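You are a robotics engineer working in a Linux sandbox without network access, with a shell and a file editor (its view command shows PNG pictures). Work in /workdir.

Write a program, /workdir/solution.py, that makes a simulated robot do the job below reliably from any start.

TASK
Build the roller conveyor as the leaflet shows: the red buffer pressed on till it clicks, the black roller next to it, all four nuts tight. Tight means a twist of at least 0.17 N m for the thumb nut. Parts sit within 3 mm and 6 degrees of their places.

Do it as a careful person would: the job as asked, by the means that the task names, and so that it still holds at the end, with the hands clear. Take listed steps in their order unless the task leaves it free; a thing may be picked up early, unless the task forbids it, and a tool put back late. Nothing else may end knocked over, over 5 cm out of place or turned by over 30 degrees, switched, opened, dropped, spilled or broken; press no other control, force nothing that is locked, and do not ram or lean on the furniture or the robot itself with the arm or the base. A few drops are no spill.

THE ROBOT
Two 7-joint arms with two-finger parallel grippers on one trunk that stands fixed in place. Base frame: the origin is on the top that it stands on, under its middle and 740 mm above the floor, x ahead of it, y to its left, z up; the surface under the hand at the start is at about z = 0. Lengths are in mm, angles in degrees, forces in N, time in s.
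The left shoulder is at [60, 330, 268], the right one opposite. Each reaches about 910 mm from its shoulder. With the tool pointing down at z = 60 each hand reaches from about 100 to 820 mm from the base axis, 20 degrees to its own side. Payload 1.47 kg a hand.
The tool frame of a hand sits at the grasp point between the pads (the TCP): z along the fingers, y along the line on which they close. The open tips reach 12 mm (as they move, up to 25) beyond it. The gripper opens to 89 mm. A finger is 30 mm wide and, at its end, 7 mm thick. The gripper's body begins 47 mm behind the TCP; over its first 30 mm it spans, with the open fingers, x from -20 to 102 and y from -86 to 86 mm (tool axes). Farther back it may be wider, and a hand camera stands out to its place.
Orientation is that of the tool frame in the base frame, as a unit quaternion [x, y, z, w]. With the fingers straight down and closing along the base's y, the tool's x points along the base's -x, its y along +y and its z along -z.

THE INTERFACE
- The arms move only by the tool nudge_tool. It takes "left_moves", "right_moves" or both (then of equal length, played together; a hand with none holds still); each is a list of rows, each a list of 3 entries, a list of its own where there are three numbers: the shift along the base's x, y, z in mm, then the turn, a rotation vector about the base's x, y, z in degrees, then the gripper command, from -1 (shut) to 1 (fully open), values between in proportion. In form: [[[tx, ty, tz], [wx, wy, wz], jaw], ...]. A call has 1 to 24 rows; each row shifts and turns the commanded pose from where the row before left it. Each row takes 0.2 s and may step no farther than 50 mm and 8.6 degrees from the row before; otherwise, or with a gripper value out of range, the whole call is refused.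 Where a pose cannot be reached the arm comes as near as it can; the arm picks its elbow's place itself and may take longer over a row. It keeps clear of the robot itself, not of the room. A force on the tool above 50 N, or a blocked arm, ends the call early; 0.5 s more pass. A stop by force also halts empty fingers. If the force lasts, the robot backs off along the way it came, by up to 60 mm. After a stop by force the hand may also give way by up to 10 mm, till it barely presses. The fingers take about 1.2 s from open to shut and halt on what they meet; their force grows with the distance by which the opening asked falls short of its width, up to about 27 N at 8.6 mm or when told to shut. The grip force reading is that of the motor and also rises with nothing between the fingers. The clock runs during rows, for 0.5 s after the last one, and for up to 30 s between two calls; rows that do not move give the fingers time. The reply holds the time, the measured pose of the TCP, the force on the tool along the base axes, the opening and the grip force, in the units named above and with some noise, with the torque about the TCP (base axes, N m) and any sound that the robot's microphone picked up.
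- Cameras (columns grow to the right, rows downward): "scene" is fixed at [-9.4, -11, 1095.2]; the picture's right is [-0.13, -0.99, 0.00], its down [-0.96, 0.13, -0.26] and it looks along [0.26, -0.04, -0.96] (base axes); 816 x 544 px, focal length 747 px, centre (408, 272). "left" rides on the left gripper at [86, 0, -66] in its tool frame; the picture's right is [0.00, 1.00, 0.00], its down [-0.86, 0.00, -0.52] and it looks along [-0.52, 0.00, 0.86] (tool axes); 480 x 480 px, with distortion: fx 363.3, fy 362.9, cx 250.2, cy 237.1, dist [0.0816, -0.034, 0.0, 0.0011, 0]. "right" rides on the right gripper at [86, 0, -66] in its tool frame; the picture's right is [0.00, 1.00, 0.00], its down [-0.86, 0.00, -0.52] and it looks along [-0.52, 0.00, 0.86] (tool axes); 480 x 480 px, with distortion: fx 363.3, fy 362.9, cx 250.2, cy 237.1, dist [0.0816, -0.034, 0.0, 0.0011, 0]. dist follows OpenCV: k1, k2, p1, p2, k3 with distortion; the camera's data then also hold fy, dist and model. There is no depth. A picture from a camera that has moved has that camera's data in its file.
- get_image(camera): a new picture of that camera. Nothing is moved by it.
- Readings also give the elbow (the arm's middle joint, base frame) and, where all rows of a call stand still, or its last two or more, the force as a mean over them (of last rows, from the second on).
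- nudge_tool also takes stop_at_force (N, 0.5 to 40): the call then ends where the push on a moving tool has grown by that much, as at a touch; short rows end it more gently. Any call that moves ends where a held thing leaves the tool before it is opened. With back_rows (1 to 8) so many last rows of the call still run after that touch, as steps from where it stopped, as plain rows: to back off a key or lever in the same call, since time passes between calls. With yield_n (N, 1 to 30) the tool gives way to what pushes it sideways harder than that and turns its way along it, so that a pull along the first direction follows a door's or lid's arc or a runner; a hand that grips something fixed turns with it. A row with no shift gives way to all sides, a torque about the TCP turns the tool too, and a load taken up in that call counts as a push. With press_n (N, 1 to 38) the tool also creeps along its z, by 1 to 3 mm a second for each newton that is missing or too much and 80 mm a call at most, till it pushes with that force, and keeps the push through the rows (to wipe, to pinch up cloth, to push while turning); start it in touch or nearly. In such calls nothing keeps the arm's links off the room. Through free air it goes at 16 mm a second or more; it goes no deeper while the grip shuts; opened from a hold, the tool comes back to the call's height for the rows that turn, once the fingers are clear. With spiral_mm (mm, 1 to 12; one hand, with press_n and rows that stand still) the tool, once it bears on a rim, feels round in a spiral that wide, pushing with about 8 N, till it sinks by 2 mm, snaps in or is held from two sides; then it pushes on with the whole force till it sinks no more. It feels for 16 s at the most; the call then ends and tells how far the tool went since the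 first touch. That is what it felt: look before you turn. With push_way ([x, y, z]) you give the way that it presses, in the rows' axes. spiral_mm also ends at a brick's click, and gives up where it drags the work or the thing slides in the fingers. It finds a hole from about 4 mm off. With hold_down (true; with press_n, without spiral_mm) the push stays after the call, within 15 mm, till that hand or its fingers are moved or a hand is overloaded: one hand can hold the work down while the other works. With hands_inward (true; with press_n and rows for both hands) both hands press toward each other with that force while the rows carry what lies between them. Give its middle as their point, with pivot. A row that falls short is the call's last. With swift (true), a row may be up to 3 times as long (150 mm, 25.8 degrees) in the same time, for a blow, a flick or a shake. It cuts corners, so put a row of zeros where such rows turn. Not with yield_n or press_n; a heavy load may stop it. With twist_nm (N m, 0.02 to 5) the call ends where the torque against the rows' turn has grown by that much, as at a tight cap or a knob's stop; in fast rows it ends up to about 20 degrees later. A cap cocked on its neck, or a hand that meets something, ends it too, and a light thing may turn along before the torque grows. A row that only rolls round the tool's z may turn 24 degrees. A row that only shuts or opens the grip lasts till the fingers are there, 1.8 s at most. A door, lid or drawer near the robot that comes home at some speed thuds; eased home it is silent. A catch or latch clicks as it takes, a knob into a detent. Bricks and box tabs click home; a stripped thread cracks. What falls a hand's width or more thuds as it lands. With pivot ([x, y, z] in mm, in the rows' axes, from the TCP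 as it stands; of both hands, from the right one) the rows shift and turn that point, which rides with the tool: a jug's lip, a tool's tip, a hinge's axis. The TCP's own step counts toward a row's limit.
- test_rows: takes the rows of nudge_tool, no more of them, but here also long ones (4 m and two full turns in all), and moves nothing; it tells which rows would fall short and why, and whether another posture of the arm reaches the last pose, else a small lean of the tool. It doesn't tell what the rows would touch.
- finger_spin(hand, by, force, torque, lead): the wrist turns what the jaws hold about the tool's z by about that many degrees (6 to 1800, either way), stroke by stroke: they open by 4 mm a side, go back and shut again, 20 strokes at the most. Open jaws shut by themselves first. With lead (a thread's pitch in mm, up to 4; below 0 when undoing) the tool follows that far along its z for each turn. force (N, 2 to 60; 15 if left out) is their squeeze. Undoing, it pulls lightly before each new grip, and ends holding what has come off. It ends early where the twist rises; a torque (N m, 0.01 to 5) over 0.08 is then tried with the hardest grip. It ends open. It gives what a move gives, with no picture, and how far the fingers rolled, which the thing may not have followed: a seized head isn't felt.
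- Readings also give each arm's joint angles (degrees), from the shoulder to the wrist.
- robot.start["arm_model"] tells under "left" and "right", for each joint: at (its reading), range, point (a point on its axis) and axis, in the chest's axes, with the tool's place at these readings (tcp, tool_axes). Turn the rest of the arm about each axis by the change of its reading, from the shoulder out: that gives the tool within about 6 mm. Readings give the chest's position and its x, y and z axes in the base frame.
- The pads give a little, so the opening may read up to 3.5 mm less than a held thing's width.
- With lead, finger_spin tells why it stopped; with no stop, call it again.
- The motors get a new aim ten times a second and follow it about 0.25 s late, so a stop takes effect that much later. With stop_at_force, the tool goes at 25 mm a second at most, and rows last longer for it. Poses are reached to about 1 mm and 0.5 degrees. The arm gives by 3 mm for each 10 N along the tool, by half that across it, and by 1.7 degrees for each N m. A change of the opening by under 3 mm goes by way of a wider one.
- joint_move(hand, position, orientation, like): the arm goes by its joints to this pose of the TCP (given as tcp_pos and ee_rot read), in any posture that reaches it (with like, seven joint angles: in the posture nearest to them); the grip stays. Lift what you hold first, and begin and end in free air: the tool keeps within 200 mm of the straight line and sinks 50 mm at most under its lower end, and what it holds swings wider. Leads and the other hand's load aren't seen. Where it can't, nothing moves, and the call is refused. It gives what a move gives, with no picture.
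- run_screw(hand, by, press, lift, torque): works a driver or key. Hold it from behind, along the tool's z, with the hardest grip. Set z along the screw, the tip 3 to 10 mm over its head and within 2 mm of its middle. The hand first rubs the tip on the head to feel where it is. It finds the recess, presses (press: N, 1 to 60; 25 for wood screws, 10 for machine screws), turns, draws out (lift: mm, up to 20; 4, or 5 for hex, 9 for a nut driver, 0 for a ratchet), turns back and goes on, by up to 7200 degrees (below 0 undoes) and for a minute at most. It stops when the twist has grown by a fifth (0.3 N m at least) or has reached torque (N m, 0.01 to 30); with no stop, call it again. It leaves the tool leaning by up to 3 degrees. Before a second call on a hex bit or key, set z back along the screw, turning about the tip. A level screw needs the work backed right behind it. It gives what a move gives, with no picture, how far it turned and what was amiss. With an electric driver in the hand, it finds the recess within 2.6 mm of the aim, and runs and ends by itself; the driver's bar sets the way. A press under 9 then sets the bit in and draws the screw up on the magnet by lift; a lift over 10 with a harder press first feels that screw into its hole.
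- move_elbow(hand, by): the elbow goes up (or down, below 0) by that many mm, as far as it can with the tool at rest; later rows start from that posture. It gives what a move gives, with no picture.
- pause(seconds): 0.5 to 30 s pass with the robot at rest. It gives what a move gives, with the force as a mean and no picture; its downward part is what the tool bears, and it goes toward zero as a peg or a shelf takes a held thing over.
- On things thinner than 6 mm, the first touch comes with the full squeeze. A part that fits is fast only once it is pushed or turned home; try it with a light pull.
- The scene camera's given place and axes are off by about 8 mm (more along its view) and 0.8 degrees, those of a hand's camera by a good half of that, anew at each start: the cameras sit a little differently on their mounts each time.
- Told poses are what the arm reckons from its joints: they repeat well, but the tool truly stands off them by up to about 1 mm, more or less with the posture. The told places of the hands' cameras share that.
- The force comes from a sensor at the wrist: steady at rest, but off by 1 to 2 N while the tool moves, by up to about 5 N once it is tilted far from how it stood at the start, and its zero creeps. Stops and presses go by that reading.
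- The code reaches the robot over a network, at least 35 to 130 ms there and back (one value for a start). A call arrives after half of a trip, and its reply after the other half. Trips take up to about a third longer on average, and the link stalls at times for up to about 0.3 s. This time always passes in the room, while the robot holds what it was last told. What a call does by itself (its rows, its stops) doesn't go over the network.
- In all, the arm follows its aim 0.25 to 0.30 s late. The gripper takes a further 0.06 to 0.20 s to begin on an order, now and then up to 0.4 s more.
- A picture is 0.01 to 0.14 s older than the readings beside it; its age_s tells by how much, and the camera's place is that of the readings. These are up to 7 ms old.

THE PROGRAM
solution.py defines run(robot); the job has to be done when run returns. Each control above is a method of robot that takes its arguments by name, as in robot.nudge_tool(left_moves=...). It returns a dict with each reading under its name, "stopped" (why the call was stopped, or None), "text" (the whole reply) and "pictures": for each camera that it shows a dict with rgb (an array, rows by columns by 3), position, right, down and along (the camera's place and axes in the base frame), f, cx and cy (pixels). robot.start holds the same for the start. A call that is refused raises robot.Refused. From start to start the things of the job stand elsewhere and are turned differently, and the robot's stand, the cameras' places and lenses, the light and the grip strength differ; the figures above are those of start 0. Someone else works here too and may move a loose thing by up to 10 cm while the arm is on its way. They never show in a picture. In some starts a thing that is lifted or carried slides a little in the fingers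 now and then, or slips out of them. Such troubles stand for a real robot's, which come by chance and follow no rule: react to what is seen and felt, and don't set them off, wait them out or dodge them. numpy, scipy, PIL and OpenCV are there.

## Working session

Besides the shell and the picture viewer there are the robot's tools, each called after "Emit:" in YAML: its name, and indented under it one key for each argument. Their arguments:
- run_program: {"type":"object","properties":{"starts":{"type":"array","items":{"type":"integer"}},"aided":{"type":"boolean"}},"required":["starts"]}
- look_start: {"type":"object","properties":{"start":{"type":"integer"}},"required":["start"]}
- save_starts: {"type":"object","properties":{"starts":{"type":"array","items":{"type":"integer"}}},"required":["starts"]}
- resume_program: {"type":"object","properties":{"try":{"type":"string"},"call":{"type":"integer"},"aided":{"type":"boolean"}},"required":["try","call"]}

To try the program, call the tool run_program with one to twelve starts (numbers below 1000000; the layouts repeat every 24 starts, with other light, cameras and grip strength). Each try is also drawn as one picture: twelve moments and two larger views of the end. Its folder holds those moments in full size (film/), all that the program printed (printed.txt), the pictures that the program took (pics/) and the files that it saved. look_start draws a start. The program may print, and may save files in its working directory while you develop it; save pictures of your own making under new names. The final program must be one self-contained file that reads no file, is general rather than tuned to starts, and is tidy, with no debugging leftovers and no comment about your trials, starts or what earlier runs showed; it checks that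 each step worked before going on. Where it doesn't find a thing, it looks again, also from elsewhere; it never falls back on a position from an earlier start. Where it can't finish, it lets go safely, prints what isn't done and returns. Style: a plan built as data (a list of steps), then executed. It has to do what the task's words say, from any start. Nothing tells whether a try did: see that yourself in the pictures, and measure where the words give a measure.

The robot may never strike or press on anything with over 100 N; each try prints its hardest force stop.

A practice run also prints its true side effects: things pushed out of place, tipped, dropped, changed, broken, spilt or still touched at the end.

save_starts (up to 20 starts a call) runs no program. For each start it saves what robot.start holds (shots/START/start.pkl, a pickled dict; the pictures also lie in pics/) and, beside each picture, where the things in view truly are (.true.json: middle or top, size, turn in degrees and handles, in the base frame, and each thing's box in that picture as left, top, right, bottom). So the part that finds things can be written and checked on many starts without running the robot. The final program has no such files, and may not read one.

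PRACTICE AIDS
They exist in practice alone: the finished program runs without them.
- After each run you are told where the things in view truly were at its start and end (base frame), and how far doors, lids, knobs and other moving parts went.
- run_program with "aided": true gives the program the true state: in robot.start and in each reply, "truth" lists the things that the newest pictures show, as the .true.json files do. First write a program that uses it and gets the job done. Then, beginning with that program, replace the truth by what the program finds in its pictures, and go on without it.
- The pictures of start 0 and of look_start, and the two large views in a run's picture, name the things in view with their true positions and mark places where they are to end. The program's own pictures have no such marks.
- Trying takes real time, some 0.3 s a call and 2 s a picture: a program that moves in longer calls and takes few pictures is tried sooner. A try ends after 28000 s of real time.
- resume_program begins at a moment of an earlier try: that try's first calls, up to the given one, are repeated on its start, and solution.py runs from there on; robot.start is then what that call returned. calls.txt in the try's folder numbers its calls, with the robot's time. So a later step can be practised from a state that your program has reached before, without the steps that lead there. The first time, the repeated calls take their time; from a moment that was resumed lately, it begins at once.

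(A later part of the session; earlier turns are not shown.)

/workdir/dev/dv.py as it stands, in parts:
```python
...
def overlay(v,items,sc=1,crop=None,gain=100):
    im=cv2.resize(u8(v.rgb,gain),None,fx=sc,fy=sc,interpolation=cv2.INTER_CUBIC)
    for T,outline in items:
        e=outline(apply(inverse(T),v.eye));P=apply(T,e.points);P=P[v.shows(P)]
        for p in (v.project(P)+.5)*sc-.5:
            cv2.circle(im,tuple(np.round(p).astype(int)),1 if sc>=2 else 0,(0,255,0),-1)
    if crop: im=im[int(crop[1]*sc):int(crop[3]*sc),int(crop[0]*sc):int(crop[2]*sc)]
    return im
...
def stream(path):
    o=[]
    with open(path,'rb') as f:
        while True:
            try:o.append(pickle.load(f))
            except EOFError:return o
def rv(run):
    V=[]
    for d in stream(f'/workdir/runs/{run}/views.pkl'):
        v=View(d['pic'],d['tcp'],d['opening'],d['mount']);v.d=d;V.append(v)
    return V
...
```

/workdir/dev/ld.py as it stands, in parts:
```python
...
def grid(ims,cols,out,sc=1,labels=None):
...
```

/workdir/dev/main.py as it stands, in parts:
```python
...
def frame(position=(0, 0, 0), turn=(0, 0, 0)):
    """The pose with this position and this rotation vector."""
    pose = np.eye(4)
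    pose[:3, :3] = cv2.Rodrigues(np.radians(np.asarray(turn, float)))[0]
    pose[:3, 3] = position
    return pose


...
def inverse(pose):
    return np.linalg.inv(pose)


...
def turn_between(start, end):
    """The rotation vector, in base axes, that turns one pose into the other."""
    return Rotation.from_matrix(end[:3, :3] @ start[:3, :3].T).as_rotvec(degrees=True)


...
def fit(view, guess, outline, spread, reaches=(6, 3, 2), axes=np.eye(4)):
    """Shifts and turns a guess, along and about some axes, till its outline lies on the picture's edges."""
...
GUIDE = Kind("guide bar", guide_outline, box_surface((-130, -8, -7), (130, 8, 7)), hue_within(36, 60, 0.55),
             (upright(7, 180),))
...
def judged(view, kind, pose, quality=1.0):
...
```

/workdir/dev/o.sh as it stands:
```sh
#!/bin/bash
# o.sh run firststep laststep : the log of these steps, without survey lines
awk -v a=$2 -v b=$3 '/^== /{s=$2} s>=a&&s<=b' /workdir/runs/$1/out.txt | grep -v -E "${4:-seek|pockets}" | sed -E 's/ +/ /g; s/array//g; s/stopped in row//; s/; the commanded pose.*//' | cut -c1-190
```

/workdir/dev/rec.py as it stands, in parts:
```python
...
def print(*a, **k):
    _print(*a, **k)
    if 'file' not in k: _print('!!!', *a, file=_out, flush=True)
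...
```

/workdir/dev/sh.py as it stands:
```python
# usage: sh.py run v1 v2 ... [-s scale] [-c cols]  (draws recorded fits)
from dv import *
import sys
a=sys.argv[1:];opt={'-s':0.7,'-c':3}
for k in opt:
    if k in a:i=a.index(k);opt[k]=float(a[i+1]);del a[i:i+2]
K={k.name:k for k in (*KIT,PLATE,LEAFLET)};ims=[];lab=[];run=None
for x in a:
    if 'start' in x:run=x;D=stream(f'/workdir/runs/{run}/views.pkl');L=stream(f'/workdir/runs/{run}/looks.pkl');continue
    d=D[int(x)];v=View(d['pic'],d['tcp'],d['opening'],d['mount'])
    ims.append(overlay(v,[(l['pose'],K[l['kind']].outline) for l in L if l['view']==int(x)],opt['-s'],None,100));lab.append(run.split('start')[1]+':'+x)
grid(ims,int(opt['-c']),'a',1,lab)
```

```bash
cd /workdir && cat dev/rec.py dev/dv.py dev/ld.py dev/lay.py; ls runs/017_start37 runs/017_start37/film; ls shots | head -40
```

```text
# ---- dev recorder ----
import pickle as _pk, time as _time, os as _os, traceback as _tb
np.set_printoptions(suppress=True, precision=2, linewidth=200)
_out = open('out.txt', 'w')
def P(*a): print(*a, file=_out, flush=True)
def xyz(T): return np.r_[T[:3, 3], yaw_of(T)].round(2)
class Rec:
    def __init__(s, robot, n=0):
        s._r = robot; s.start = robot.start; s.Refused = robot.Refused; s.n = n; s.f = open('calls.pkl', 'wb'); s.clock = 0
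    def __getattr__(s, name):
        def call(**k):
            t = _time.time(); r = getattr(s._r, name)(**k); s.n += name != 'test_rows' or _COUNT_TESTS; s.clock = r.get('clock', s.clock)
            _pk.dump((name, k, dict({a: b for a, b in r.items() if a != 'pictures'}, wall=_time.time()-t, n=s.n)), s.f); s.f.flush()
            if name == 'test_rows' and 'fall short' in r['text']: P('    test_rows', r['text'][:150])
            if r.get('heard'): P('    HEARD', r['heard'])
            if r.get('stopped') and name != 'test_rows' and 'as much as was asked' not in r['stopped']: P('    STOP', s.n, r['stopped'][:130])
            return r
        return call
_COUNT_TESTS = True
_vf = open('views.pkl', 'wb')
_nv = [0]
def _look(self):
    pic = self.robot.get_image(camera=self.side)["pictures"][self.side]
    _pk.dump(dict(pic=pic, tcp=self.pose[:3, 3], opening=self.opening, mount=self.mount, side=self.side, call=self.robot.n), _vf); _vf.flush()
    v = View(pic, self.pose[:3, 3], self.opening, self.mount); v.number = _nv[0]; _nv[0] += 1
    return v
Arm.look = _look
_KINDS = {k.name: k for k in (*KIT, PLATE, LEAFLET)}
class _Pickler(_pk.Pickler):
    def persistent_id(s, o): return ('kind', o.name) if isinstance(o, Kind) else ('robot', '') if isinstance(o, Rec) else None
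def _plain(b):
    things = b.bench.fixed + b.bench.loose
    T = lambda t: (t.kind.name, t.pose, things.index(t.holder) if t.holder in things else None)
    return dict(n=b.robot.n, arms=[{k: v for k, v in vars(a).items() if k != 'robot'} for a in (b.left, b.right)], arm=b.arm.side,
                fixed=[T(t) for t in b.bench.fixed], loose=[T(t) for t in b.bench.loose], slid={k.name: v for k, v in b.slid.items()})
def _restore(b, d):
    b.robot.n = d['n']
    for a, s in zip((b.left, b.right), d['arms']): vars(a).update(s)
    b.arm = getattr(b, d['arm']); L = [Thing(_KINDS[k], p) for k, p, h in d['fixed'] + d['loose']]
    for t, (k, p, h) in zip(L, d['fixed'] + d['loose']): t.holder = None if h is None else L[h]
    b.bench.fixed, b.bench.loose = L[:len(d['fixed'])], L[len(d['fixed']):]; b.slid = {_KINDS[k]: v for k, v in d['slid'].items()}
_lf = open('looks.pkl', 'wb')
def _note(what, view, kind, guess, s):
    _pk.dump(dict(what=what, view=view.number, kind=kind.name, guess=guess, pose=s.pose, s=tuple(s[1:])), _lf); _lf.flush()
_quiet = [0]
_refit = refit
def refit(view, kind, guess, *a):
    s = _refit(view, kind, guess, *a)
    if not _quiet[0]:
        P(f'   v{view.number} refit {kind.name}', xyz(s.pose), 'd', (s.pose - guess)[:2, 3].round(1), np.round(s[1:], 2)); _note('refit', view, kind, guess, s)
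    return s
_in_hand = in_hand
def in_hand(view, load):
    s = _in_hand(view, load); h = inverse(view.tool) @ s.pose
    P(f'   v{view.number} held', load.held[:3, 3], '->', h[:3, 3], turn_between(load.held, h), np.round(s[1:], 2), view.opening); _note('held', view, load.kind, view.tool @ load.held, s)
    return s
def _wrap(cls, name, after, quiet=False):
    f = getattr(cls, name)
    def g(self, *a, **k):
        _quiet[0] += quiet
        try: r = f(self, *a, **k)
        finally: _quiet[0] -= quiet
        after(self, r, *a); return r
    setattr(cls, name, g)
_wrap(Bench, 'seek', lambda s, r, v, k, *a: (len(v) < 4 or s.missing(k) or any(t.holder is None and k not in (BOARD, CRADLE, RAIL, GUIDE) for t in s.lying_about(k))) and P('   seek', k.name, [w.number for w in v], [xyz(t.pose).round(1).tolist() for t in s.all_of(k) if t in s.loose or k not in KIT], 'missing', s.missing(k)), True)
_wrap(Bench, 'look_into', lambda s, r, v, h: P('   pockets', [(t.kind.name[:7], *t.pose[:2, 3].round().astype(int).tolist()) for t in s.contents(h)]))
_wrap(Builder, 'best_grasp', lambda s, r, *a: P('   grasp', r and (r[0].kind.name, xyz(r[0].pose @ r[1].tool), r[1].cost)))
_wrap(Builder, 'take_hold', lambda s, r, t, g: P('   hold', xyz(s.arm.pose), s.arm.opening, s.arm.force))
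_wrap(Builder, 'lower', lambda s, r, g, d: P('   lower', r, 'off', (s.arm.pose - g)[:3, 3], turn_between(g, s.arm.pose)[2].round(2), 'F', s.arm.force, 'goal', xyz(g)))
_wrap(Builder, 'way_out', lambda s, r, *a: P('   way out', r))
_carry_out, _print = carry_out, print
def print(*a, **k):
    _print(*a, **k)
    if 'file' not in k: _print('!!!', *a, file=_out, flush=True)
_T0 = _time.time()
def carry_out(builder, step):
    i = [s is step for s in _PLAN].index(True)
    _pk.dump(_plain(builder), open(f'state{i}.pkl', 'wb'))
    P(f'== {i} {step.name}  call {builder.robot.n} clock {builder.robot.clock} wall {_time.time() - _T0:.0f}')
    return _carry_out(builder, step)
_PLAN, _run, _init = list(PLAN), run, Builder.__init__
def run(robot):
    global PLAN
    cfg = eval(open('/workdir/dev/config.txt').read())
    PLAN = _PLAN[cfg.get('first', 0):cfg.get('last', 99)]
    if cfg.get('only'): PLAN = [_PLAN[i] for i in cfg['only']]
    if cfg.get('state'):
        def init(self, r): _init(self, r); _restore(self, _pk.load(open('/workdir/runs/' + cfg['state'] + '.pkl', 'rb')))
        Builder.__init__ = init
    r = Rec(robot)
    try: _run(r)
    except Exception: P(_tb.format_exc()); raise
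    P('END clock', r.clock, 'wall', round(_time.time() - _T0))
from main import *
from ld import log,grid
def views(L,mount=None):
    return [View(l['pic'],l['read'][l['hand']+'_tcp_pos'],l['read'][l['hand']+'_opening'],CAMERA_ON_TOOL if mount is None else mount[l['hand']]) for l in L]
def u8(rgb,g=100): return np.clip(rgb*g,0,255).astype(np.uint8)
def top(v,T,hx,hy,res=0.1,gain=110):
    B,A=np.meshgrid(np.arange(hy,-hy,-res),np.arange(-hx,hx,res),indexing='ij')
    im=u8(sample(v.rgb,v.project(apply(T,np.stack([A,B,A*0],-1)))),gain)
    for s in range(-int(hx),int(hx)+1):
        if res>0.15 and s%2: continue
        k=min(int((s+hx)/res),im.shape[1]-1);im[-(14 if s%10==0 else 5):,k]=(0,255,0) if s else (255,0,0)
    for s in range(-int(hy),int(hy)+1):
        if res>0.15 and s%2: continue
        k=min(int((s+hy)/res),im.shape[0]-1);im[k,:(14 if s%10==0 else 5)]=(0,255,0) if s else (255,0,0)
    return im
def overlay(v,items,sc=1,crop=None,gain=100):
    im=cv2.resize(u8(v.rgb,gain),None,fx=sc,fy=sc,interpolation=cv2.INTER_CUBIC)
    for T,outline in items:
        e=outline(apply(inverse(T),v.eye));P=apply(T,e.points);P=P[v.shows(P)]
        for p in (v.project(P)+.5)*sc-.5:
            cv2.circle(im,tuple(np.round(p).astype(int)),1 if sc>=2 else 0,(0,255,0),-1)
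    if crop: im=im[int(crop[1]*sc):int(crop[3]*sc),int(crop[0]*sc):int(crop[2]*sc)]
    return im
def xyyaw(T): return np.r_[T[:3,3],yaw_of(T)].round(2)
import pickle
def stream(path):
    o=[]
    with open(path,'rb') as f:
        while True:
            try:o.append(pickle.load(f))
            except EOFError:return o
def rv(run):
    V=[]
    for d in stream(f'/workdir/runs/{run}/views.pkl'):
        v=View(d['pic'],d['tcp'],d['opening'],d['mount']);v.d=d;V.append(v)
    return V
SURV=[1,2,4,6,7,8,10,11,13,17,18,23]
def sv(s):
    run=f'015_start{s}';V=rv(run);c=pickle.load(open(f'/workdir/runs/{run}/cal.pkl','rb'))
    for v in V:v.remount(c['arms'][v.d['side']=='right']['mount'])
    return V
def truths(run):
    T={}
    for n,k,r in stream(f'/workdir/runs/{run}/calls.pkl'):
        t=r.get('truth')
        if t:
            for x in (t['things'] if isinstance(t,dict) and 'things' in t else t): T[(x['name'],tuple(x['centre']))]=x
    return T
import pickle,numpy as np,cv2
from scipy.spatial.transform import Rotation as Rot
np.set_printoptions(suppress=True,precision=2,linewidth=200)
def log(run): return pickle.load(open(f'/workdir/runs/{run}/log.pkl','rb'))
def grid(ims,cols,out,sc=1,labels=None):
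    o=[]
    for i,im in enumerate(ims):
        im=np.ascontiguousarray(im).astype(np.uint8)
        if im.ndim==2: im=np.dstack([im]*3)
        if sc!=1: im=cv2.resize(im,None,fx=sc,fy=sc,interpolation=cv2.INTER_CUBIC if sc>1 else cv2.INTER_AREA)
        im=im.copy();cv2.putText(im,str(i if labels is None else labels[i]),(3,14),0,0.5,(0,255,0),1);o.append(im)
    h=max(i.shape[0] for i in o);w=max(i.shape[1] for i in o)
    o=[np.pad(i,((0,h-i.shape[0]),(0,w-i.shape[1]),(0,0))) for i in o]
    while len(o)%cols:o.append(np.zeros_like(o[0]))
    cv2.imwrite('/workdir/view/'+out+'.png',np.vstack([np.hstack(o[i:i+cols]) for i in range(0,len(o),cols)])[:,:,::-1])
import json,pickle,numpy as np
def truth(s):
    T={}
    for c in ['scene','left','right']:
        for t in json.load(open(f'/workdir/shots/{s}/pics/000_{c}.true.json'))['things']:
            T[(t['name'],tuple(t['centre']))]=t
    return T
if __name__=='__main__':
  for s in range(24):
    T=truth(s)
    g=lambda n:[(k[1][:2],t['yaw']) for k,t in sorted(T.items()) if k[0]==n]
    f=lambda L:' '.join('(%d,%d,%d)'%(*p,y) for p,y in L)
    dn=[np.hypot(p[0]-60,p[1]-330) for p,y in g('thumb nut')]
    dr=[np.hypot(p[0]-60,p[1]+330) for p,y in g('steel roller')+g('brake roller')]
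    print(s,'nut',np.round(dn),'roll',np.round(min(dr or [0])),len(dr),'brake',f(g('brake roller')),'rail',f(g('side rail')),'guide',f(g('guide bar')),'board',f(g('peg board')))
runs/017_start37:
calls.pkl
calls.txt
film
film.png
looks.pkl
out.txt
pics
printed.txt
solution.py
state0.pkl
state1.pkl
state10.pkl
state11.pkl
state12.pkl
state13.pkl
state14.pkl
state15.pkl
state16.pkl
state17.pkl
state18.pkl
state19.pkl
state2.pkl
state20.pkl
state21.pkl
state22.pkl
state23.pkl
state24.pkl
state25.pkl
state26.pkl
state27.pkl
state28.pkl
state29.pkl
state3.pkl
state4.pkl
state5.pkl
state6.pkl
state7.pkl
state8.pkl
state9.pkl
views.pkl

runs/017_start37/film:
00_0s.png
01_48s.png
02_103s.png
03_148s.png
04_210s.png
05_293s.png
06_457s.png
07_629s.png
08_820s.png
09_960s.png
10_1123s.png
11_1288s.png
0
1
10
11
12
13
14
15
16
17
18
19
2
20
21
22
23
3
4
5
6
7
8
9
```

View /workdir/start0/pics/000_scene.png

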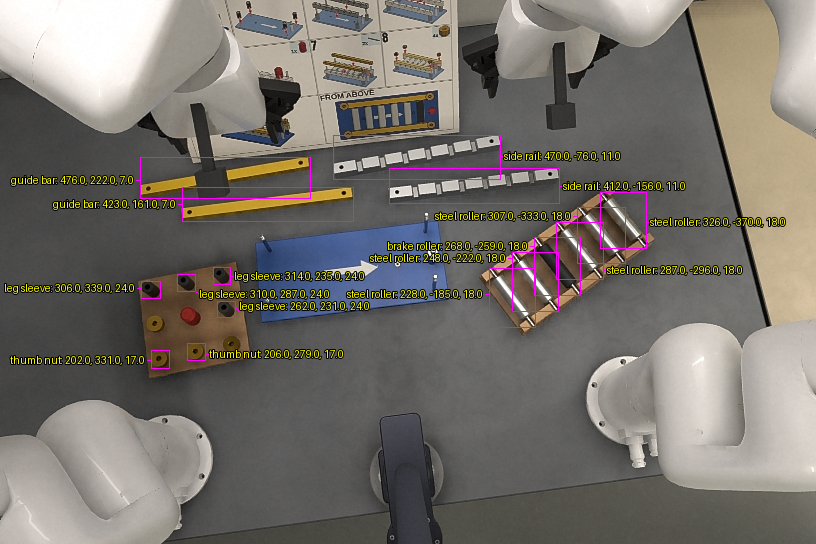

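```bash
cd /workdir && for s in 31 42 26 34 44 37; do echo "#### $s"; dev/o.sh 017_start$s 3 3 'pockets' | cut -c1-170; done; cd dev; python3 lay.py
```

```text
#### 31
== 3 find the parts call 30 clock 58.1 wall 79
 seek leaflet [13, 14, 15] [[501.8, 231.4, 0.0, -90.0]] missing 0
 seek peg board [13, 14, 15] [[221.2, 310.6, 0.0, 26.6]] missing 0
 seek roller cradle [13, 14, 15] [[253.5, -275.3, 0.0, 77.7]] missing 0
 seek side rail [13, 14, 15] [[457.1, -125.3, 11.0, 91.5], [407.9, -165.7, 11.0, 91.7]] missing 0
 seek guide bar [13, 14, 15] [[483.1, 199.8, 7.0, 90.0], [422.4, 250.3, 7.0, 77.6]] missing 0
#### 42
== 3 find the parts call 30 clock 59.0 wall 81
 seek leaflet [13, 14, 15] [[501.9, 231.9, 0.0, -90.0]] missing 0
 seek peg board [13, 14, 15] [[214.2, 290.7, 0.0, 4.3]] missing 0
 seek roller cradle [13, 14, 15] [[234.7, -251.1, 0.0, 67.2]] missing 0
 seek side rail [13, 14, 15] [[416.1, -83.1, 11.0, 92.5], [460.6, -76.0, 11.0, 90.0]] missing 0
 seek guide bar [13, 14, 15] [[464.4, 207.9, 7.0, 91.4], [405.3, 268.4, 7.0, 93.0]] missing 0
#### 26
== 3 find the parts call 36 clock 75.5 wall 96
 seek leaflet [16, 17, 18] [[500.7, 232.1, 0.0, -89.9]] missing 0
 seek peg board [16, 17, 18] [[280.9, 339.4, 0.0, 14.6]] missing 0
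 seek roller cradle [16, 17, 18] [[200.8, -251.0, 0.0, 75.9]] missing 0
 seek side rail [16, 17, 18] [[390.0, -144.1, 11.0, 89.8], [465.1, -75.1, 11.0, 90.8]] missing 0
 seek guide bar [16, 17, 18] [[481.6, 200.6, 7.0, 90.1], [413.1, 191.3, 7.0, 89.5]] missing 0
#### 34
== 3 find the parts call 30 clock 59.4 wall 80
 seek leaflet [13, 14, 15] [[501.4, 232.1, 0.0, -90.0]] missing 0
 seek peg board [13, 14, 15] [[279.3, 319.7, 0.0, 57.8]] missing 0
 seek roller cradle [13, 14, 15] [[231.0, -272.9, 0.0, 84.9]] missing 0
 seek side rail [13, 14, 15] [[369.4, -171.0, 11.0, 75.8], [460.8, -94.1, 11.0, 92.4]] missing 0
 seek guide bar [13, 14, 15] [[482.3, 200.0, 7.0, 89.9], [435.0, 235.2, 7.0, 92.3]] missing 0
#### 44
== 3 find the parts call 30 clock 58.1 wall 68
 seek leaflet [13, 14, 15] [[500.2, 232.4, 0.0, -89.9]] missing 0
 seek peg board [13, 14, 15] [[240.4, 334.0, 0.0, 3.1]] missing 0
 seek roller cradle [13, 14, 15] [[214.8, -268.5, 0.0, 78.8]] missing 0
 seek side rail [13, 14, 15] [[397.7, -118.0, 11.0, 83.9], [447.4, -91.2, 11.0, 89.4]] missing 0
 seek guide bar [13, 14, 15] [[472.6, 224.3, 7.0, 86.5], [404.0, 247.5, 7.0, 91.2]] missing 0
#### 37
== 3 find the parts call 30 clock 60.8 wall 80
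 seek leaflet [13, 14, 15] [[507.3, 247.0, 0.0, -89.9]] missing 0
 seek peg board [13, 14, 15] [[268.7, 342.0, 0.0, 25.9]] missing 0
 seek roller cradle [13, 14, 15] [[240.2, -279.4, 0.0, 74.4]] missing 0
 seek side rail [13, 14, 15] [[472.0, -117.2, 11.0, 91.1], [402.8, -86.2, 11.0, 86.7]] missing 0
 seek guide bar [13, 14, 15] [[470.8, 178.8, 7.0, 92.3], [416.2, 271.9, 7.0, 93.9]] missing 0
0 nut [142. 155.] roll 217.0 6 brake (268,-259,-62) rail (412,-156,-90) (470,-76,-87) guide (423,161,-90) (476,222,-87) board 
1 nut [152. 178.] roll 128.0 6 brake (223,-262,-111) rail (397,-137,-97) (461,-79,-89) guide (418,231,-86) (469,215,-90) board 
2 nut [165. 171.] roll 118.0 6 brake (207,-229,-104) rail (390,-144,-90) (465,-76,-89) guide (414,191,-91) (482,200,-90) board 
3 nut [177. 186.] roll 244.0 6 brake (301,-281,-86) rail (418,-129,-87) (462,-102,-92) guide (433,189,-95) (480,192,-90) board 
4 nut [143. 162.] roll 197.0 6 brake (248,-252,-83) rail (388,-136,-95) (447,-106,-94) guide (407,250,-83) (462,229,-94) board 
5 nut [119. 141.] roll 245.0 6 brake (298,-270,-82) rail (420,-110,-89) (470,-155,-92) guide (438,255,-91) (477,218,-90) board 
6 nut [124. 155.] roll 240.0 6 brake (287,-248,-77) rail (399,-135,-90) (444,-147,-92) guide (430,194,-87) (471,207,-91) board 
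7 nut [ 91. 121.] roll 177.0 6 brake (258,-253,-102) rail (407,-165,-88) (456,-125,-88) guide (422,251,-102) (482,200,-90) board 
8 nut [147. 159.] roll 246.0 6 brake (299,-223,-86) rail (400,-154,-86) (448,-115,-92) guide (406,149,-92) (465,205,-96) board 
9 nut [177. 188.] roll 147.0 6 brake (214,-242,-95) rail (405,-108,-97) (457,-105,-89) guide (399,244,-92) (464,224,-88) board 
10 nut [176. 211.] roll 166.0 6 brake (233,-251,-95) rail (369,-171,-104) (461,-94,-88) guide (435,235,-88) (482,200,-90) board 
11 nut [121. 123.] roll 193.0 6 brake (227,-230,-68) rail (395,-156,-94) (459,-77,-95) guide (400,120,-84) (472,261,-89) board 
12 nut [134. 141.] roll 232.0 6 brake (295,-265,-93) rail (409,-137,-84) (470,-136,-90) guide (426,259,-92) (477,192,-89) board 
13 nut [144. 161.] roll 159.0 6 brake (245,-258,-106) rail (402,-87,-93) (471,-118,-89) guide (415,271,-86) (470,178,-88) board 
14 nut [200. 208.] roll 179.0 6 brake (213,-226,-70) rail (380,-168,-100) (437,-145,-90) guide (439,172,-90) (476,212,-88) board 
15 nut [143. 157.] roll 170.0 6 brake (256,-258,-106) rail (407,-135,-85) (465,-111,-85) guide (387,270,-84) (468,208,-89) board 
16 nut [185. 179.] roll 202.0 6 brake (256,-282,-73) rail (418,-146,-90) (454,-160,-90) guide (422,228,-85) (471,194,-92) board 
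17 nut [100. 146.] roll 247.0 6 brake (312,-223,-93) rail (406,-156,-88) (447,-133,-90) guide (392,256,-80) (466,225,-87) board 
18 nut [ 98. 111.] roll 134.0 6 brake (242,-233,-113) rail (416,-83,-87) (460,-76,-90) guide (405,268,-87) (464,208,-89) board 
19 nut [204. 199.] roll 165.0 6 brake (220,-239,-87) rail (391,-114,-98) (462,-151,-91) guide (419,206,-90) (464,194,-91) board 
20 nut [137. 129.] roll 141.0 6 brake (220,-246,-101) rail (398,-118,-96) (448,-91,-91) guide (405,248,-89) (474,224,-94) board 
21 nut [214. 218.] roll 235.0 6 brake (295,-275,-91) rail (406,-94,-92) (463,-110,-88) guide (447,165,-89) (482,200,-90) board 
22 nut [157. 184.] roll 218.0 6 brake (270,-271,-77) rail (400,-143,-94) (467,-114,-87) guide (414,249,-83) (472,199,-88) board 
23 nut [133. 141.] roll 217.0 6 brake (256,-236,-65) rail (419,-133,-89) (469,-106,-90) guide (426,177,-88) (469,263,-91) board 
```

```bash
cd /workdir && dev/o.sh 017_start31 15 20 'pockets'| head -70; echo; dev/o.sh 017_start42 19 20 'pockets' | head -30
```

```text
== 15 roller cradle back in its place call 234 clock 395.5 wall 583
 grasp ('black roller', ([ 272.92, -254.11, 35. , 167.25]), 0.0)
 v51 refit black roller [ 274.07 -253.98 18. 167.76] d [1.2 0.1] [0.23 0.84 1. ]
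!!! roller cradle back in its place: the black roller isn't where it was
 seek leaflet [52, 53, 54] [[501.8, 231.4, 0.0, -90.0]] missing 0
 seek peg board [52, 53, 54] [[221.1, 310.6, 0.0, 26.6]] missing 0
 seek roller cradle [52, 53, 54] [[269.0, -275.6, 0.0, 77.1]] missing 0
 seek side rail [52, 53, 54] [] missing 0
 seek guide bar [52, 53, 54] [[482.9, 199.7, 7.0, 90.0], [422.2, 250.3, 7.0, 77.6]] missing 0
 grasp ('black roller', ([ 273.64, -255.11, 35. , 167.13]), 0.0)
 v55 refit black roller [ 276.43 -254.47 18. 167.61] d [2.8 0.6] [0.62 0.84 1. ]
 hold [ 276.5 -255.1 34.8 167.37] 19.2 [0. 0.3 0.3]
 v56 refit roller cradle [ 257.53 -276.12 0. 77.32] d [ 6.5 -1.8] [0.46 0.92 1. ]
== 16 black roller 1 of 1 call 255 clock 430.9 wall 631
 grasp ('black roller', ([ 264.93, -254.98, 35. , 167.8 ]), 0.0)
 v57 refit black roller [ 264.31 -255.62 18. 167.38] d [-0.6 -0.6] [0.21 0.73 1. ]
!!! black roller 1 of 1: the black roller isn't where it was
 seek leaflet [58, 59, 60] [[501.8, 231.4, 0.0, -90.0]] missing 0
 seek peg board [58, 59, 60] [[220.9, 310.7, 0.0, 26.6]] missing 0
 seek roller cradle [58, 59, 60] [[257.9, -275.9, 0.0, 77.4]] missing 0
 seek side rail [58, 59, 60] [] missing 0
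 seek guide bar [58, 59, 60] [[482.8, 199.8, 7.0, 90.0], [422.2, 250.4, 7.0, 77.6]] missing 0
 grasp ('black roller', ([ 262.54, -255.45, 35. , 167.35]), 0.0)
 v61 refit black roller [ 263.61 -255.39 18. 167.38] d [1.1 0.1] [0.27 0.76 1. ]
 hold [ 263.9 -255.6 34.5 167.48] 19.2 [0.3 0.4 0.7]
 v62 held [-0.3 0. 16.5] -> [-5. 0.19 17.99] [ 0. -3.64 -0.21] [0.46 0.79 1. ] 19.2
 lower True off [-0.25 0.53 1.33] 0.23 F [-0.2 -0.3 0.7] goal [305.85 -45.23 72.27 179.77]
 v63 refit black roller [301.6 -44.51 54. 179.95] d [-0.4 0.9] [0.73 0.89 1. ]
== 17 red buffer 1 of 1 call 282 clock 474.2 wall 692
 grasp None
 way out [95.26 55. 0. ]
 grasp ('peg board', ([267.41, 275.86, 33. , 116.58]), 1.04)
 v64 refit peg board [220.01 310.84 0. 26.6 ] d [-0.9 0.1] [0.59 0.86 0.86]
 hold [266.9 276.3 33.2 116.66] 57.0 [-0.4 0.6 0.6]
 v65 refit peg board [314.31 365.32 0. 27.83] d [ 0.7 -0.2] [0.98 0.87 1. ]
 grasp ('red buffer', ([315.2 , 365.22, 42. , 102.82]), 0.0)
 v66 refit red buffer [313.59 365.51 25. 23.93] d [-1.6 0.3] [0.76 0.97 1. ]
 hold [313.4 366.4 41.7 98.92] 21.8 [-0.1 0.3 -0.1]
 v67 held [ 0.89 0. 16.7 ] -> [ 1.05 0.11 16.7 ] [ 0. 0.12 -0. ] [0.49 0.89 0.99] 21.8
 lower False off [ 0.01 -0.52 10.2 ] 0.14 F [ 0.1 0.1 -0.4] goal [302.29 -75.58 82.7 90.02]
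 v68 held [ 1.05 0.11 16.7 ] -> [ 1.03 0.08 16.7 ] [ 0. -0.1 0. ] [0.5 0.9 0.99] 21.8
 lower False off [ 0.13 -0.12 10.8 ] 0.3 F [-0.4 0.2 -0.3] goal [302.27 -75.58 82.7 90.02]
 v69 held [ 1.03 0.08 16.7 ] -> [ 1.09 0.09 16.7 ] [ 0. -0.06 0. ] [0.53 0.89 0.99] 21.8
 lower False off [-0.37 -1.1 10.1 ] -0.18 F [-0.4 -0.2 -0.5] goal [302.27 -74.6 82.7 90.02]
 v70 held [ 1.09 0.09 16.7 ] -> [ 1.05 0.08 16.7 ] [0. 0.01 0. ] [0.53 0.89 0.99] 21.8
 lower False off [ 0.03 -0.15 11.1 ] 0.14 F [0.2 0.7 0.5] goal [302.27 -76.45 82.7 90.02]
 v71 held [ 1.05 0.08 16.7 ] -> [ 1.06 0.09 16.7 ] [0. 0.08 0. ] [0.45 0.91 0.99] 21.8
 HEARD snap
 lower True off [ 0.52 -0.45 0.4 ] -0.02 F [ 0.5 -1.3 -2.7] goal [301.48 -75.55 82.7 90.02]
 v72 refit red buffer [301.98 -76.64 66. 14.9 ] d [-0.2 -0. ] [0.7 0.96 1. ]
== 18 red buffer pressed till it clicks call 338 clock 559.8 wall 823
== 19 guide bar 1 of 2 call 338 clock 559.8 wall 823
 grasp ('guide bar', ([413.6 , 211.31, 30.5 , 77.62]), 0.0)
 v73 refit guide bar [421.56 250.79 7. 77.66] d [-0.6 0.4] [0.95 0.92 1. ]
 hold [413. 211.9 30.3 77.41] 16.0 [ 0.4 0.4 -0.2]
 v74 held [-39.76 0. 23.4 ] -> [-39.92 0.21 23.4 ] [-0. 0.14 -0.17] [0.65 0.73 0.63] 16.0
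 lower True off [ 0.26 0.06 -0.1 ] 0.14 F [0.1 0.9 0. ] goal [348.24 5.44 90.3 89.86]
 v75 refit guide bar [348.35 45.37 67. 90.03] d [ 0.2 -0. ] [0.39 0.71 1. ]
== 20 guide bar 2 of 2 call 353 clock 581.6 wall 854
 grasp None
!!! guide bar 2 of 2: the fingers can't get at the guide bar
 seek leaflet [76, 77, 78] [[501.8, 231.4, 0.0, -90.0]] missing 0
 seek peg board [76, 77, 78] [[314.1, 365.0, 0.0, 27.8]] missing 0
 seek roller cradle [76, 77, 78] [[258.0, -275.7, 0.0, 77.4]] missing 0
 seek side rail [76, 77, 78] [] missing 0
 seek guide bar [76, 77, 78] [[482.8, 200.0, 7.0, 90.0]] missing 0
 grasp None
!!! guide bar 2 of 2: the fingers can't get at the guide bar
 seek leaflet [79, 80, 81] [[501.8, 231.4, 0.0, -90.0]] missing 0
 seek peg board [79, 80, 81] [[314.1, 365.1, 0.0, 27.8]] missing 0

== 19 guide bar 1 of 2 call 308 clock 539.7 wall 767
 grasp ('guide bar', ([465.4 , 167.94, 30.5 , 91.41]), 0.0)
 v62 refit guide bar [463.9 207.92 7. 91.4 ] d [-0.5 -0. ] [0.94 0.94 0.97]
 hold [465.3 168.6 31.2 91.62] 16.1 [0.5 0.6 0.9]
 v63 held [-39.41 0. 24.08] -> [-39.8 0.02 24.08] [-0. -0.18 0.03] [0.47 0.78 0.65] 16.1
 lower True off [-0.5 0.21 -0.01] -0.05 F [0.1 0.1 0.9] goal [347.8 5.69 91.21 90.05]
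 v64 refit guide bar [347.51 45.27 67. 90.05] d [-0.2 -0.2] [0.33 0.76 0.97]
== 20 guide bar 2 of 2 call 323 clock 562.4 wall 800
 grasp None
!!! guide bar 2 of 2: the fingers can't get at the guide bar
 seek leaflet [65, 66, 67] [[501.9, 231.9, 0.0, -90.0]] missing 0
 seek peg board [65, 66, 67] [[313.4, 291.0, 0.0, 4.1]] missing 0
 seek roller cradle [65, 66, 67] [[236.8, -255.0, 0.0, 66.4]] missing 0
 seek side rail [65, 66, 67] [] missing 0
 seek guide bar [65, 66, 67] [[405.5, 268.8, 7.0, 92.9]] missing 0
 grasp None
!!! guide bar 2 of 2: the fingers can't get at the guide bar
 seek leaflet [68, 69, 70] [[501.9, 231.9, 0.0, -90.0]] missing 0
 seek peg board [68, 69, 70] [[313.7, 291.0, 0.0, 4.1]] missing 0
 seek roller cradle [68, 69, 70] [[237.0, -255.2, 0.0, 66.4]] missing 0
 seek side rail [68, 69, 70] [] missing 0
 seek guide bar [68, 69, 70] [[405.6, 268.8, 7.0, 92.9]] missing 0
 grasp None
!!! guide bar 2 of 2: the fingers can't get at the guide bar
 seek leaflet [71, 72, 73] [[501.9, 231.9, 0.0, -90.0]] missing 0
 seek peg board [71, 72, 73] [[313.4, 291.0, 0.0, 4.1]] missing 0
 seek roller cradle [71, 72, 73] [[236.7, -255.1, 0.0, 66.4]] missing 0
 seek side rail [71, 72, 73] [] missing 0
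 seek guide bar [71, 72, 73] [[405.5, 268.8, 7.0, 93.0]] missing 0
 grasp None
```

```bash
cd /workdir && dev/o.sh 017_start34 19 19 | head -24; echo; grep -n -E "left the tool|slip|askew" runs/017_start*/out.txt | cut -c1-220; echo; dev/o.sh 017_start34 4 18 | grep -E "held|!!!|STOP" | awk '{print}' | cut -c1-130 | head -40
```

```text
== 19 guide bar 1 of 2 call 280 clock 475.5 wall 690
 grasp ('guide bar', ([436.62, 195.2 , 30.5 , 92.33]), 0.0)
 v61 refit guide bar [434.17 235.28 7. 92.4 ] d [-0.8 0.1] [0.94 0.98 0.97]
 hold [435.1 195.5 30.9 92.43] 15.9 [-0.1 0.2 0.2]
 v62 held [-39.82 0. 23.84] -> [-39.32 0.04 23.84] [-0. -0.1 0.01] [0.13 0.5 0.58] 15.9
!!! guide bar 1 of 2: the guide bar sits askew in the fingers
 grasp ('guide bar', ([420.57, 18.47, 30.5 , 89.98]), 0.0)
 v66 refit guide bar [420.2 57.85 7. 90.03] d [-0.4 -0.6] [0.91 0.95 0.97]
 hold [419.9 17.8 31. 90.16] 15.9 [ 0. -0.1 0.2]
 HEARD thud
 STOP 306  11 (left hand): the held thing left the tool
!!! guide bar 1 of 2: the left arm was stopped ( 11 (left hand): the held thing left the tool
 grasp None
!!! guide bar 1 of 2: the fingers can't get at the guide bar
 grasp None
!!! guide bar 1 of 2: the fingers can't get at the guide bar
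!!! Not done: guide bar 1 of 2; guide bar 2 of 2; thumb nut 1 on its stud; thumb nut 1 tight; thumb nut 2 on its stud; thumb nut 2 tight; thumb nut 3 on its stud; thumb nut 3 tight; thumb nu
END clock 571.4 wall 808

runs/017_start34/out.txt:127:!!! guide bar 1 of 2: the guide bar sits askew in the fingers
runs/017_start34/out.txt:139:    STOP 306 stopped in row 11 (left hand): the held thing left the tool; the commanded pose is now the measured one
runs/017_start34/out.txt:140:!!! guide bar 1 of 2: the left arm was stopped (stopped in row 11 (left hand): the held thing left the tool; the commanded pose is now the measured one)
runs/017_start37/out.txt:68:    STOP 181 stopped in row 1 (right hand): the held thing left the tool; the commanded pose is now the measured one
runs/017_start37/out.txt:69:!!! steel roller 2 of 5: the right arm was stopped (stopped in row 1 (right hand): the held thing left the tool; the commanded pose is now the measured one)

 v17 held [ 0.75 0. 20.8 ] -> [ 0.63 -0.04 20.8 ] [ 0. -0.63 0. ] [0.68 0.99 1. ] 18.1
 v20 held [ 0.85 0. 20.8 ] -> [ 0.4 -0.04 20.8 ] [ 0. -0.71 -0. ] [0.68 0.95 1. ] 18.1
 v23 held [ 0.23 0. 19.8 ] -> [ 0.09 -0.02 19.8 ] [-0. -0.97 -0. ] [0.77 0.96 1. ] 18.1
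 v26 held [ 0.28 0. 21.6 ] -> [ 0.35 -0.07 21.6 ] [-0. -0.77 -0. ] [0.84 0.9 1. ] 18.1
 v29 held [-39.86 -0. 18.81] -> [-40.17 -0.07 18.81] [ 0. 0.05 -0.1 ] [0.54 0.86 0.52] 15.9
 v32 held [-40.09 -0. 17.3 ] -> [-40.28 -0.1 17.3 ] [ 0. -0.07 -0.07] [0.56 0.88 0.51] 15.9
 v35 held [ 0.45 0. 16.5 ] -> [ 0.52 -0.13 16.5 ] [-0. 0.1 -0.05] [0.71 0.84 1. ] 19.2
 v38 held [-0.28 0. 17. ] -> [-0.21 -0.12 17. ] [ 0. 0.07 -0.13] [0.61 0.84 1. ] 19.2
 v43 held [-0.73 0. 17.3 ] -> [-0.77 -0.11 17.3 ] [-0. -0.22 -0.01] [0.67 0.85 1. ] 19.2
 v46 held [ 0.29 0. 17. ] -> [ 0.44 -0.18 17. ] [ 0. -0.17 -0.11] [0.7 0.84 1. ] 19.2
 v49 held [-0.4 0. 17.1] -> [-0.22 -0.14 17.1 ] [ 0. 0.19 -0.11] [0.7 0.81 1. ] 19.2
 v54 held [ 0.22 0. 17.2 ] -> [ 0.26 -0.11 17.2 ] [-0. 0.1 -0.05] [0.72 0.85 1. ] 19.2
 v57 held [-0.23 0. 17. ] -> [-0.12 0.01 17. ] [-0. 0.46 -0. ] [0.59 0.92 0.98] 21.5
 v58 held [-0.12 0.01 17. ] -> [-0.11 -0.01 17. ] [-0. 0.05 -0. ] [0.59 0.91 0.98] 21.5
 v59 held [-0.11 -0.01 17. ] -> [-0.1 -0. 17. ] [-0. 0.02 -0. ] [0.62 0.91 0.98] 21.5
```

```bash
cd /workdir && dev/o.sh 017_start37 4 20 | grep -E "held|!!!|STOP|==" | cut -c1-150 | head -70
```

```text
== 4 leg sleeve 1 of 4 call 36 clock 70.7 wall 127
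 v17 held [ 0.56 -0. 20.8 ] -> [ 0.29 0.08 20.8 ] [-0. -0.99 0. ] [0.78 0.93 1. ] 18.0
== 5 leg sleeve 2 of 4 call 54 clock 117.6 wall 180
 v20 held [ 0.82 -0. 20.8 ] -> [ 0.41 0.07 20.8 ] [-0. -0.89 -0. ] [0.76 0.89 1. ] 18.0
== 6 leg sleeve 3 of 4 call 69 clock 143.5 wall 215
 v23 held [-0.22 -0. 21.3 ] -> [-0.37 0.08 21.3 ] [-0. -1.09 0. ] [0.76 1. 1. ] 18.0
== 7 leg sleeve 4 of 4 call 84 clock 169.8 wall 252
 v26 held [ 0.53 -0. 21.2 ] -> [ 0.4 0.07 21.2 ] [-0. -0.94 -0. ] [0.76 1. 1. ] 18.0
== 8 side rail 1 of 2 call 105 clock 204.8 wall 305
 v29 held [-39.8 -0. 17.71] -> [-39.98 0.34 17.71] [ 0. -0.03 0.02] [0.58 0.85 0.53] 16.0
== 9 side rail 2 of 2 call 125 clock 238.8 wall 353
 v32 held [-40.13 -0. 16.89] -> [-40.3 0.21 16.89] [-0. -0.27 0.09] [0.6 0.86 0.54] 16.0
 v33 held [-40.3 0.21 16.89] -> [-40.48 0.3 19.85] [-0. 0.84 -0.05] [0.87 0.85 0.55] 16.0
== 10 steel roller 1 of 5 call 154 clock 284.5 wall 422
 v36 held [ 0.33 0. 15.6 ] -> [ 0.07 0.31 15.6 ] [0. 0.32 0.04] [0.68 0.82 1. ] 19.2
== 11 steel roller 2 of 5 call 174 clock 316.9 wall 468
 STOP 181  1 (right hand): the held thing left the tool
!!! steel roller 2 of 5: the right arm was stopped ( 1 (right hand): the held thing left the tool
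 v43 held [-0.12 0. 17.6 ] -> [-0.24 0.32 17.6 ] [0. 0.05 0.08] [0.64 0.84 1. ] 19.2
== 12 steel roller 3 of 5 call 204 clock 372.7 wall 547
!!! steel roller 3 of 5: the roller cradle didn't slide as it should
 v51 held [ 0.12 0. 16.7 ] -> [ 0.4 0.28 16.7 ] [-0. 0.26 0.03] [0.64 0.83 1. ] 19.2
== 13 steel roller 4 of 5 call 239 clock 434.5 wall 631
!!! steel roller 4 of 5: the steel roller isn't where it was
!!! steel roller 4 of 5: the steel roller isn't where it was
!!! steel roller 4 of 5: the steel roller isn't where it was
 v68 held [ 0.11 0. 17.7 ] -> [-0.74 0.28 17.7 ] [ 0. -0.37 0.05] [0.2 0.82 1. ] 19.2
== 14 steel roller 5 of 5 call 297 clock 542.0 wall 774
 v71 held [ 0.41 0. 16.8 ] -> [ 0.43 0.29 16.8 ] [-0. -0.14 -0.03] [0.71 0.8 1. ] 19.2
== 15 roller cradle back in its place call 312 clock 566.3 wall 805
== 16 black roller 1 of 1 call 322 clock 582.9 wall 824
 v76 held [-0.32 0. 16.8 ] -> [-6.46 0.2 20.06] [-0. -4.35 -0.13] [0.39 0.79 1. ] 19.2
== 17 red buffer 1 of 1 call 340 clock 610.2 wall 861
 v79 held [ 0.34 -0. 17.1 ] -> [-0.02 0.08 17.1 ] [-0. 0.12 -0. ] [0.57 0.91 1. ] 22.0
== 18 red buffer pressed till it clicks call 357 clock 640.3 wall 901
== 19 guide bar 1 of 2 call 357 clock 640.3 wall 901
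 v82 held [-40.31 0. 24.29] -> [-40.61 -0.01 24.29] [ 0. -0.31 0.14] [0.53 0.73 0.6 ] 16.0
== 20 guide bar 2 of 2 call 372 clock 663.9 wall 939
 v85 held [-39.8 0. 23.28] -> [-39.8 0.01 23.28] [-0. -0.38 0.1 ] [0.4 0.84 0.6 ] 16.0
```

```bash
cd /workdir/dev && python3 sh.py 017_start34 61 62 66 017_start37 75 76 68 -s 0.9 -c 3; cd ..; python3 - <<'E'
import sys;sys.path.insert(0,'dev')
from dv import *
C=stream('runs/017_start34/calls.pkl')
for n,k,r in C:
    if r['n'] in list(range(283,292))+list(range(302,308)):
        print(r['n'],n,len(k.get('left_moves',[])),r.get('clock'),r.get('left_tcp_pos'),r.get('left_opening'),r.get('left_finger_force'),r.get('left_contact_force'),r.get('left_moment'))
E
```

```text
283 get_image 0 None None None None None None
284 nudge_tool 12 482.4 [435.2, 195.5, 31.0] 22.6 0.0 [0.0, 0.1, 0.2] [-0.02, 0.05, 0.0]
285 nudge_tool 1 483.8 [435.1, 195.5, 30.9] 15.9 27.6 [-0.1, 0.2, 0.2] [-0.05, 0.09, 0.0]
286 nudge_tool 4 485.2 [434.8, 195.6, 50.4] 15.9 27.8 [-0.1, 0.3, -0.8] [-0.09, 0.03, 0.0]
287 nudge_tool 15 488.8 [346.9, 5.8, 131.3] 15.9 27.5 [0.3, 0.2, -0.9] [-0.07, 0.08, 0.0]
288 get_image 0 None None None None None None
289 test_rows 3 None None None None None None
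290 nudge_tool 11 492.0 [420.2, -39.6, 56.1] 15.9 27.9 [0.2, 0.7, -0.7] [-0.14, 0.06, 0.0]
291 nudge_tool 10 495.0 [420.6, -39.4, 29.9] 15.9 27.7 [-0.2, 0.4, 0.8] [-0.09, 0.05, 0.0]
302 get_image 0 None None None None None None
303 nudge_tool 12 521.8 [419.9, 17.9, 30.9] 22.9 0.1 [0.2, 0.2, -0.2] [-0.04, 0.08, 0.02]
304 nudge_tool 1 523.1 [419.9, 17.8, 31.0] 15.9 28.0 [0.0, -0.1, 0.2] [-0.01, 0.05, 0.01]
305 nudge_tool 4 524.5 [420.4, 18.1, 51.7] 15.9 28.0 [0.3, 0.3, -0.7] [-0.06, 0.09, 0.0]
306 nudge_tool 11 527.4 [346.3, 5.6, 131.6] 0.0 22.7 [-0.1, 0.1, -0.6] [-0.02, 0.05, 0.0]
307 nudge_tool 1 528.6 [346.3, 5.6, 131.5] 24.1 0.1 [0.1, 0.2, -0.5] [-0.03, 0.07, 0.0]
```

View /workdir/view/a.png

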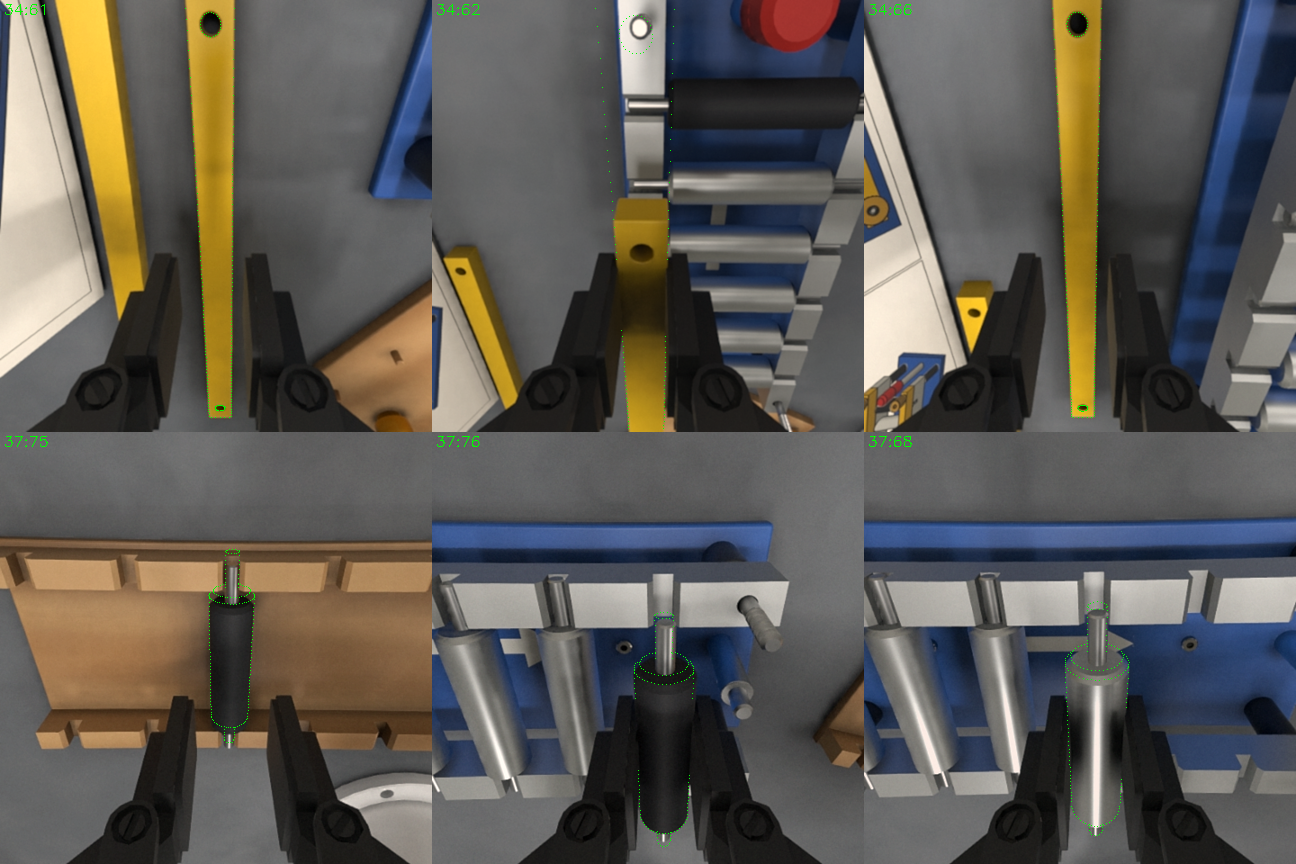

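```bash
cd /workdir/dev && cat > t7.py <<'E'
from dv import *
V=rv('017_start34');v=V[62]
res=[]
for dx in range(-80,41,15):
  for pitch in range(-40,41,10):
    held=frame((-39.8,0,23.8))@frame(turn=(0,180,0))
    g=v.tool@frame((0,0,20))@frame(turn=(0,pitch,0))@frame((0,0,-20))@frame((dx,0,0))@held
    f=fit(v,g,GUIDE.outline,(8,.3,3,0,5,.1),(14,7,3,2),v.tool)
    s=judged(v,GUIDE,*f);h=inverse(v.tool)@s.pose
    res.append((s.likeness,h[:3,3],turn_between(held,h),s[1:],s.pose))
res.sort(key=lambda r:-r[0])
for r in res[:5]:print(round(r[0],2),r[1],r[2],np.round(r[3],2))
grid([overlay(v,[(res[0][4],GUIDE.outline)],1.2)],1,'a')
E
python3 t7.py; ls ../runs/017_start34/film; cat ../runs/017_start34/calls.txt | sed -n 286,290p | cut -c1-300
```

```text
0.59 [-102.38    0.02   17.33] [-0.   -5.84 -0.02] [0.65 0.9  0.39]
0.57 [-97.99  -0.07  25.07] [-0.    0.49  0.03] [0.7  0.81 0.44]
0.31 [-95.97   0.64  44.44] [ 0.05  9.81 -0.29] [0.35 0.89 0.66]
0.31 [-103.6    -0.14  -12.08] [ -0.01 -28.07  -0.04] [0.34 0.9  0.32]
0.3 [-91.65   0.86  48.99] [ 0.1  13.57 -0.38] [0.35 0.87 0.9 ]
00_0s.png
01_32s.png
02_59s.png
03_96s.png
04_129s.png
05_167s.png
06_207s.png
07_259s.png
08_324s.png
09_381s.png
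10_479s.png
11_571s.png
286 485.2 s nudge_tool
287 488.8 s nudge_tool
288 488.9 s get_image
289 489.2 s test_rows
290 492.0 s nudge_tool
```

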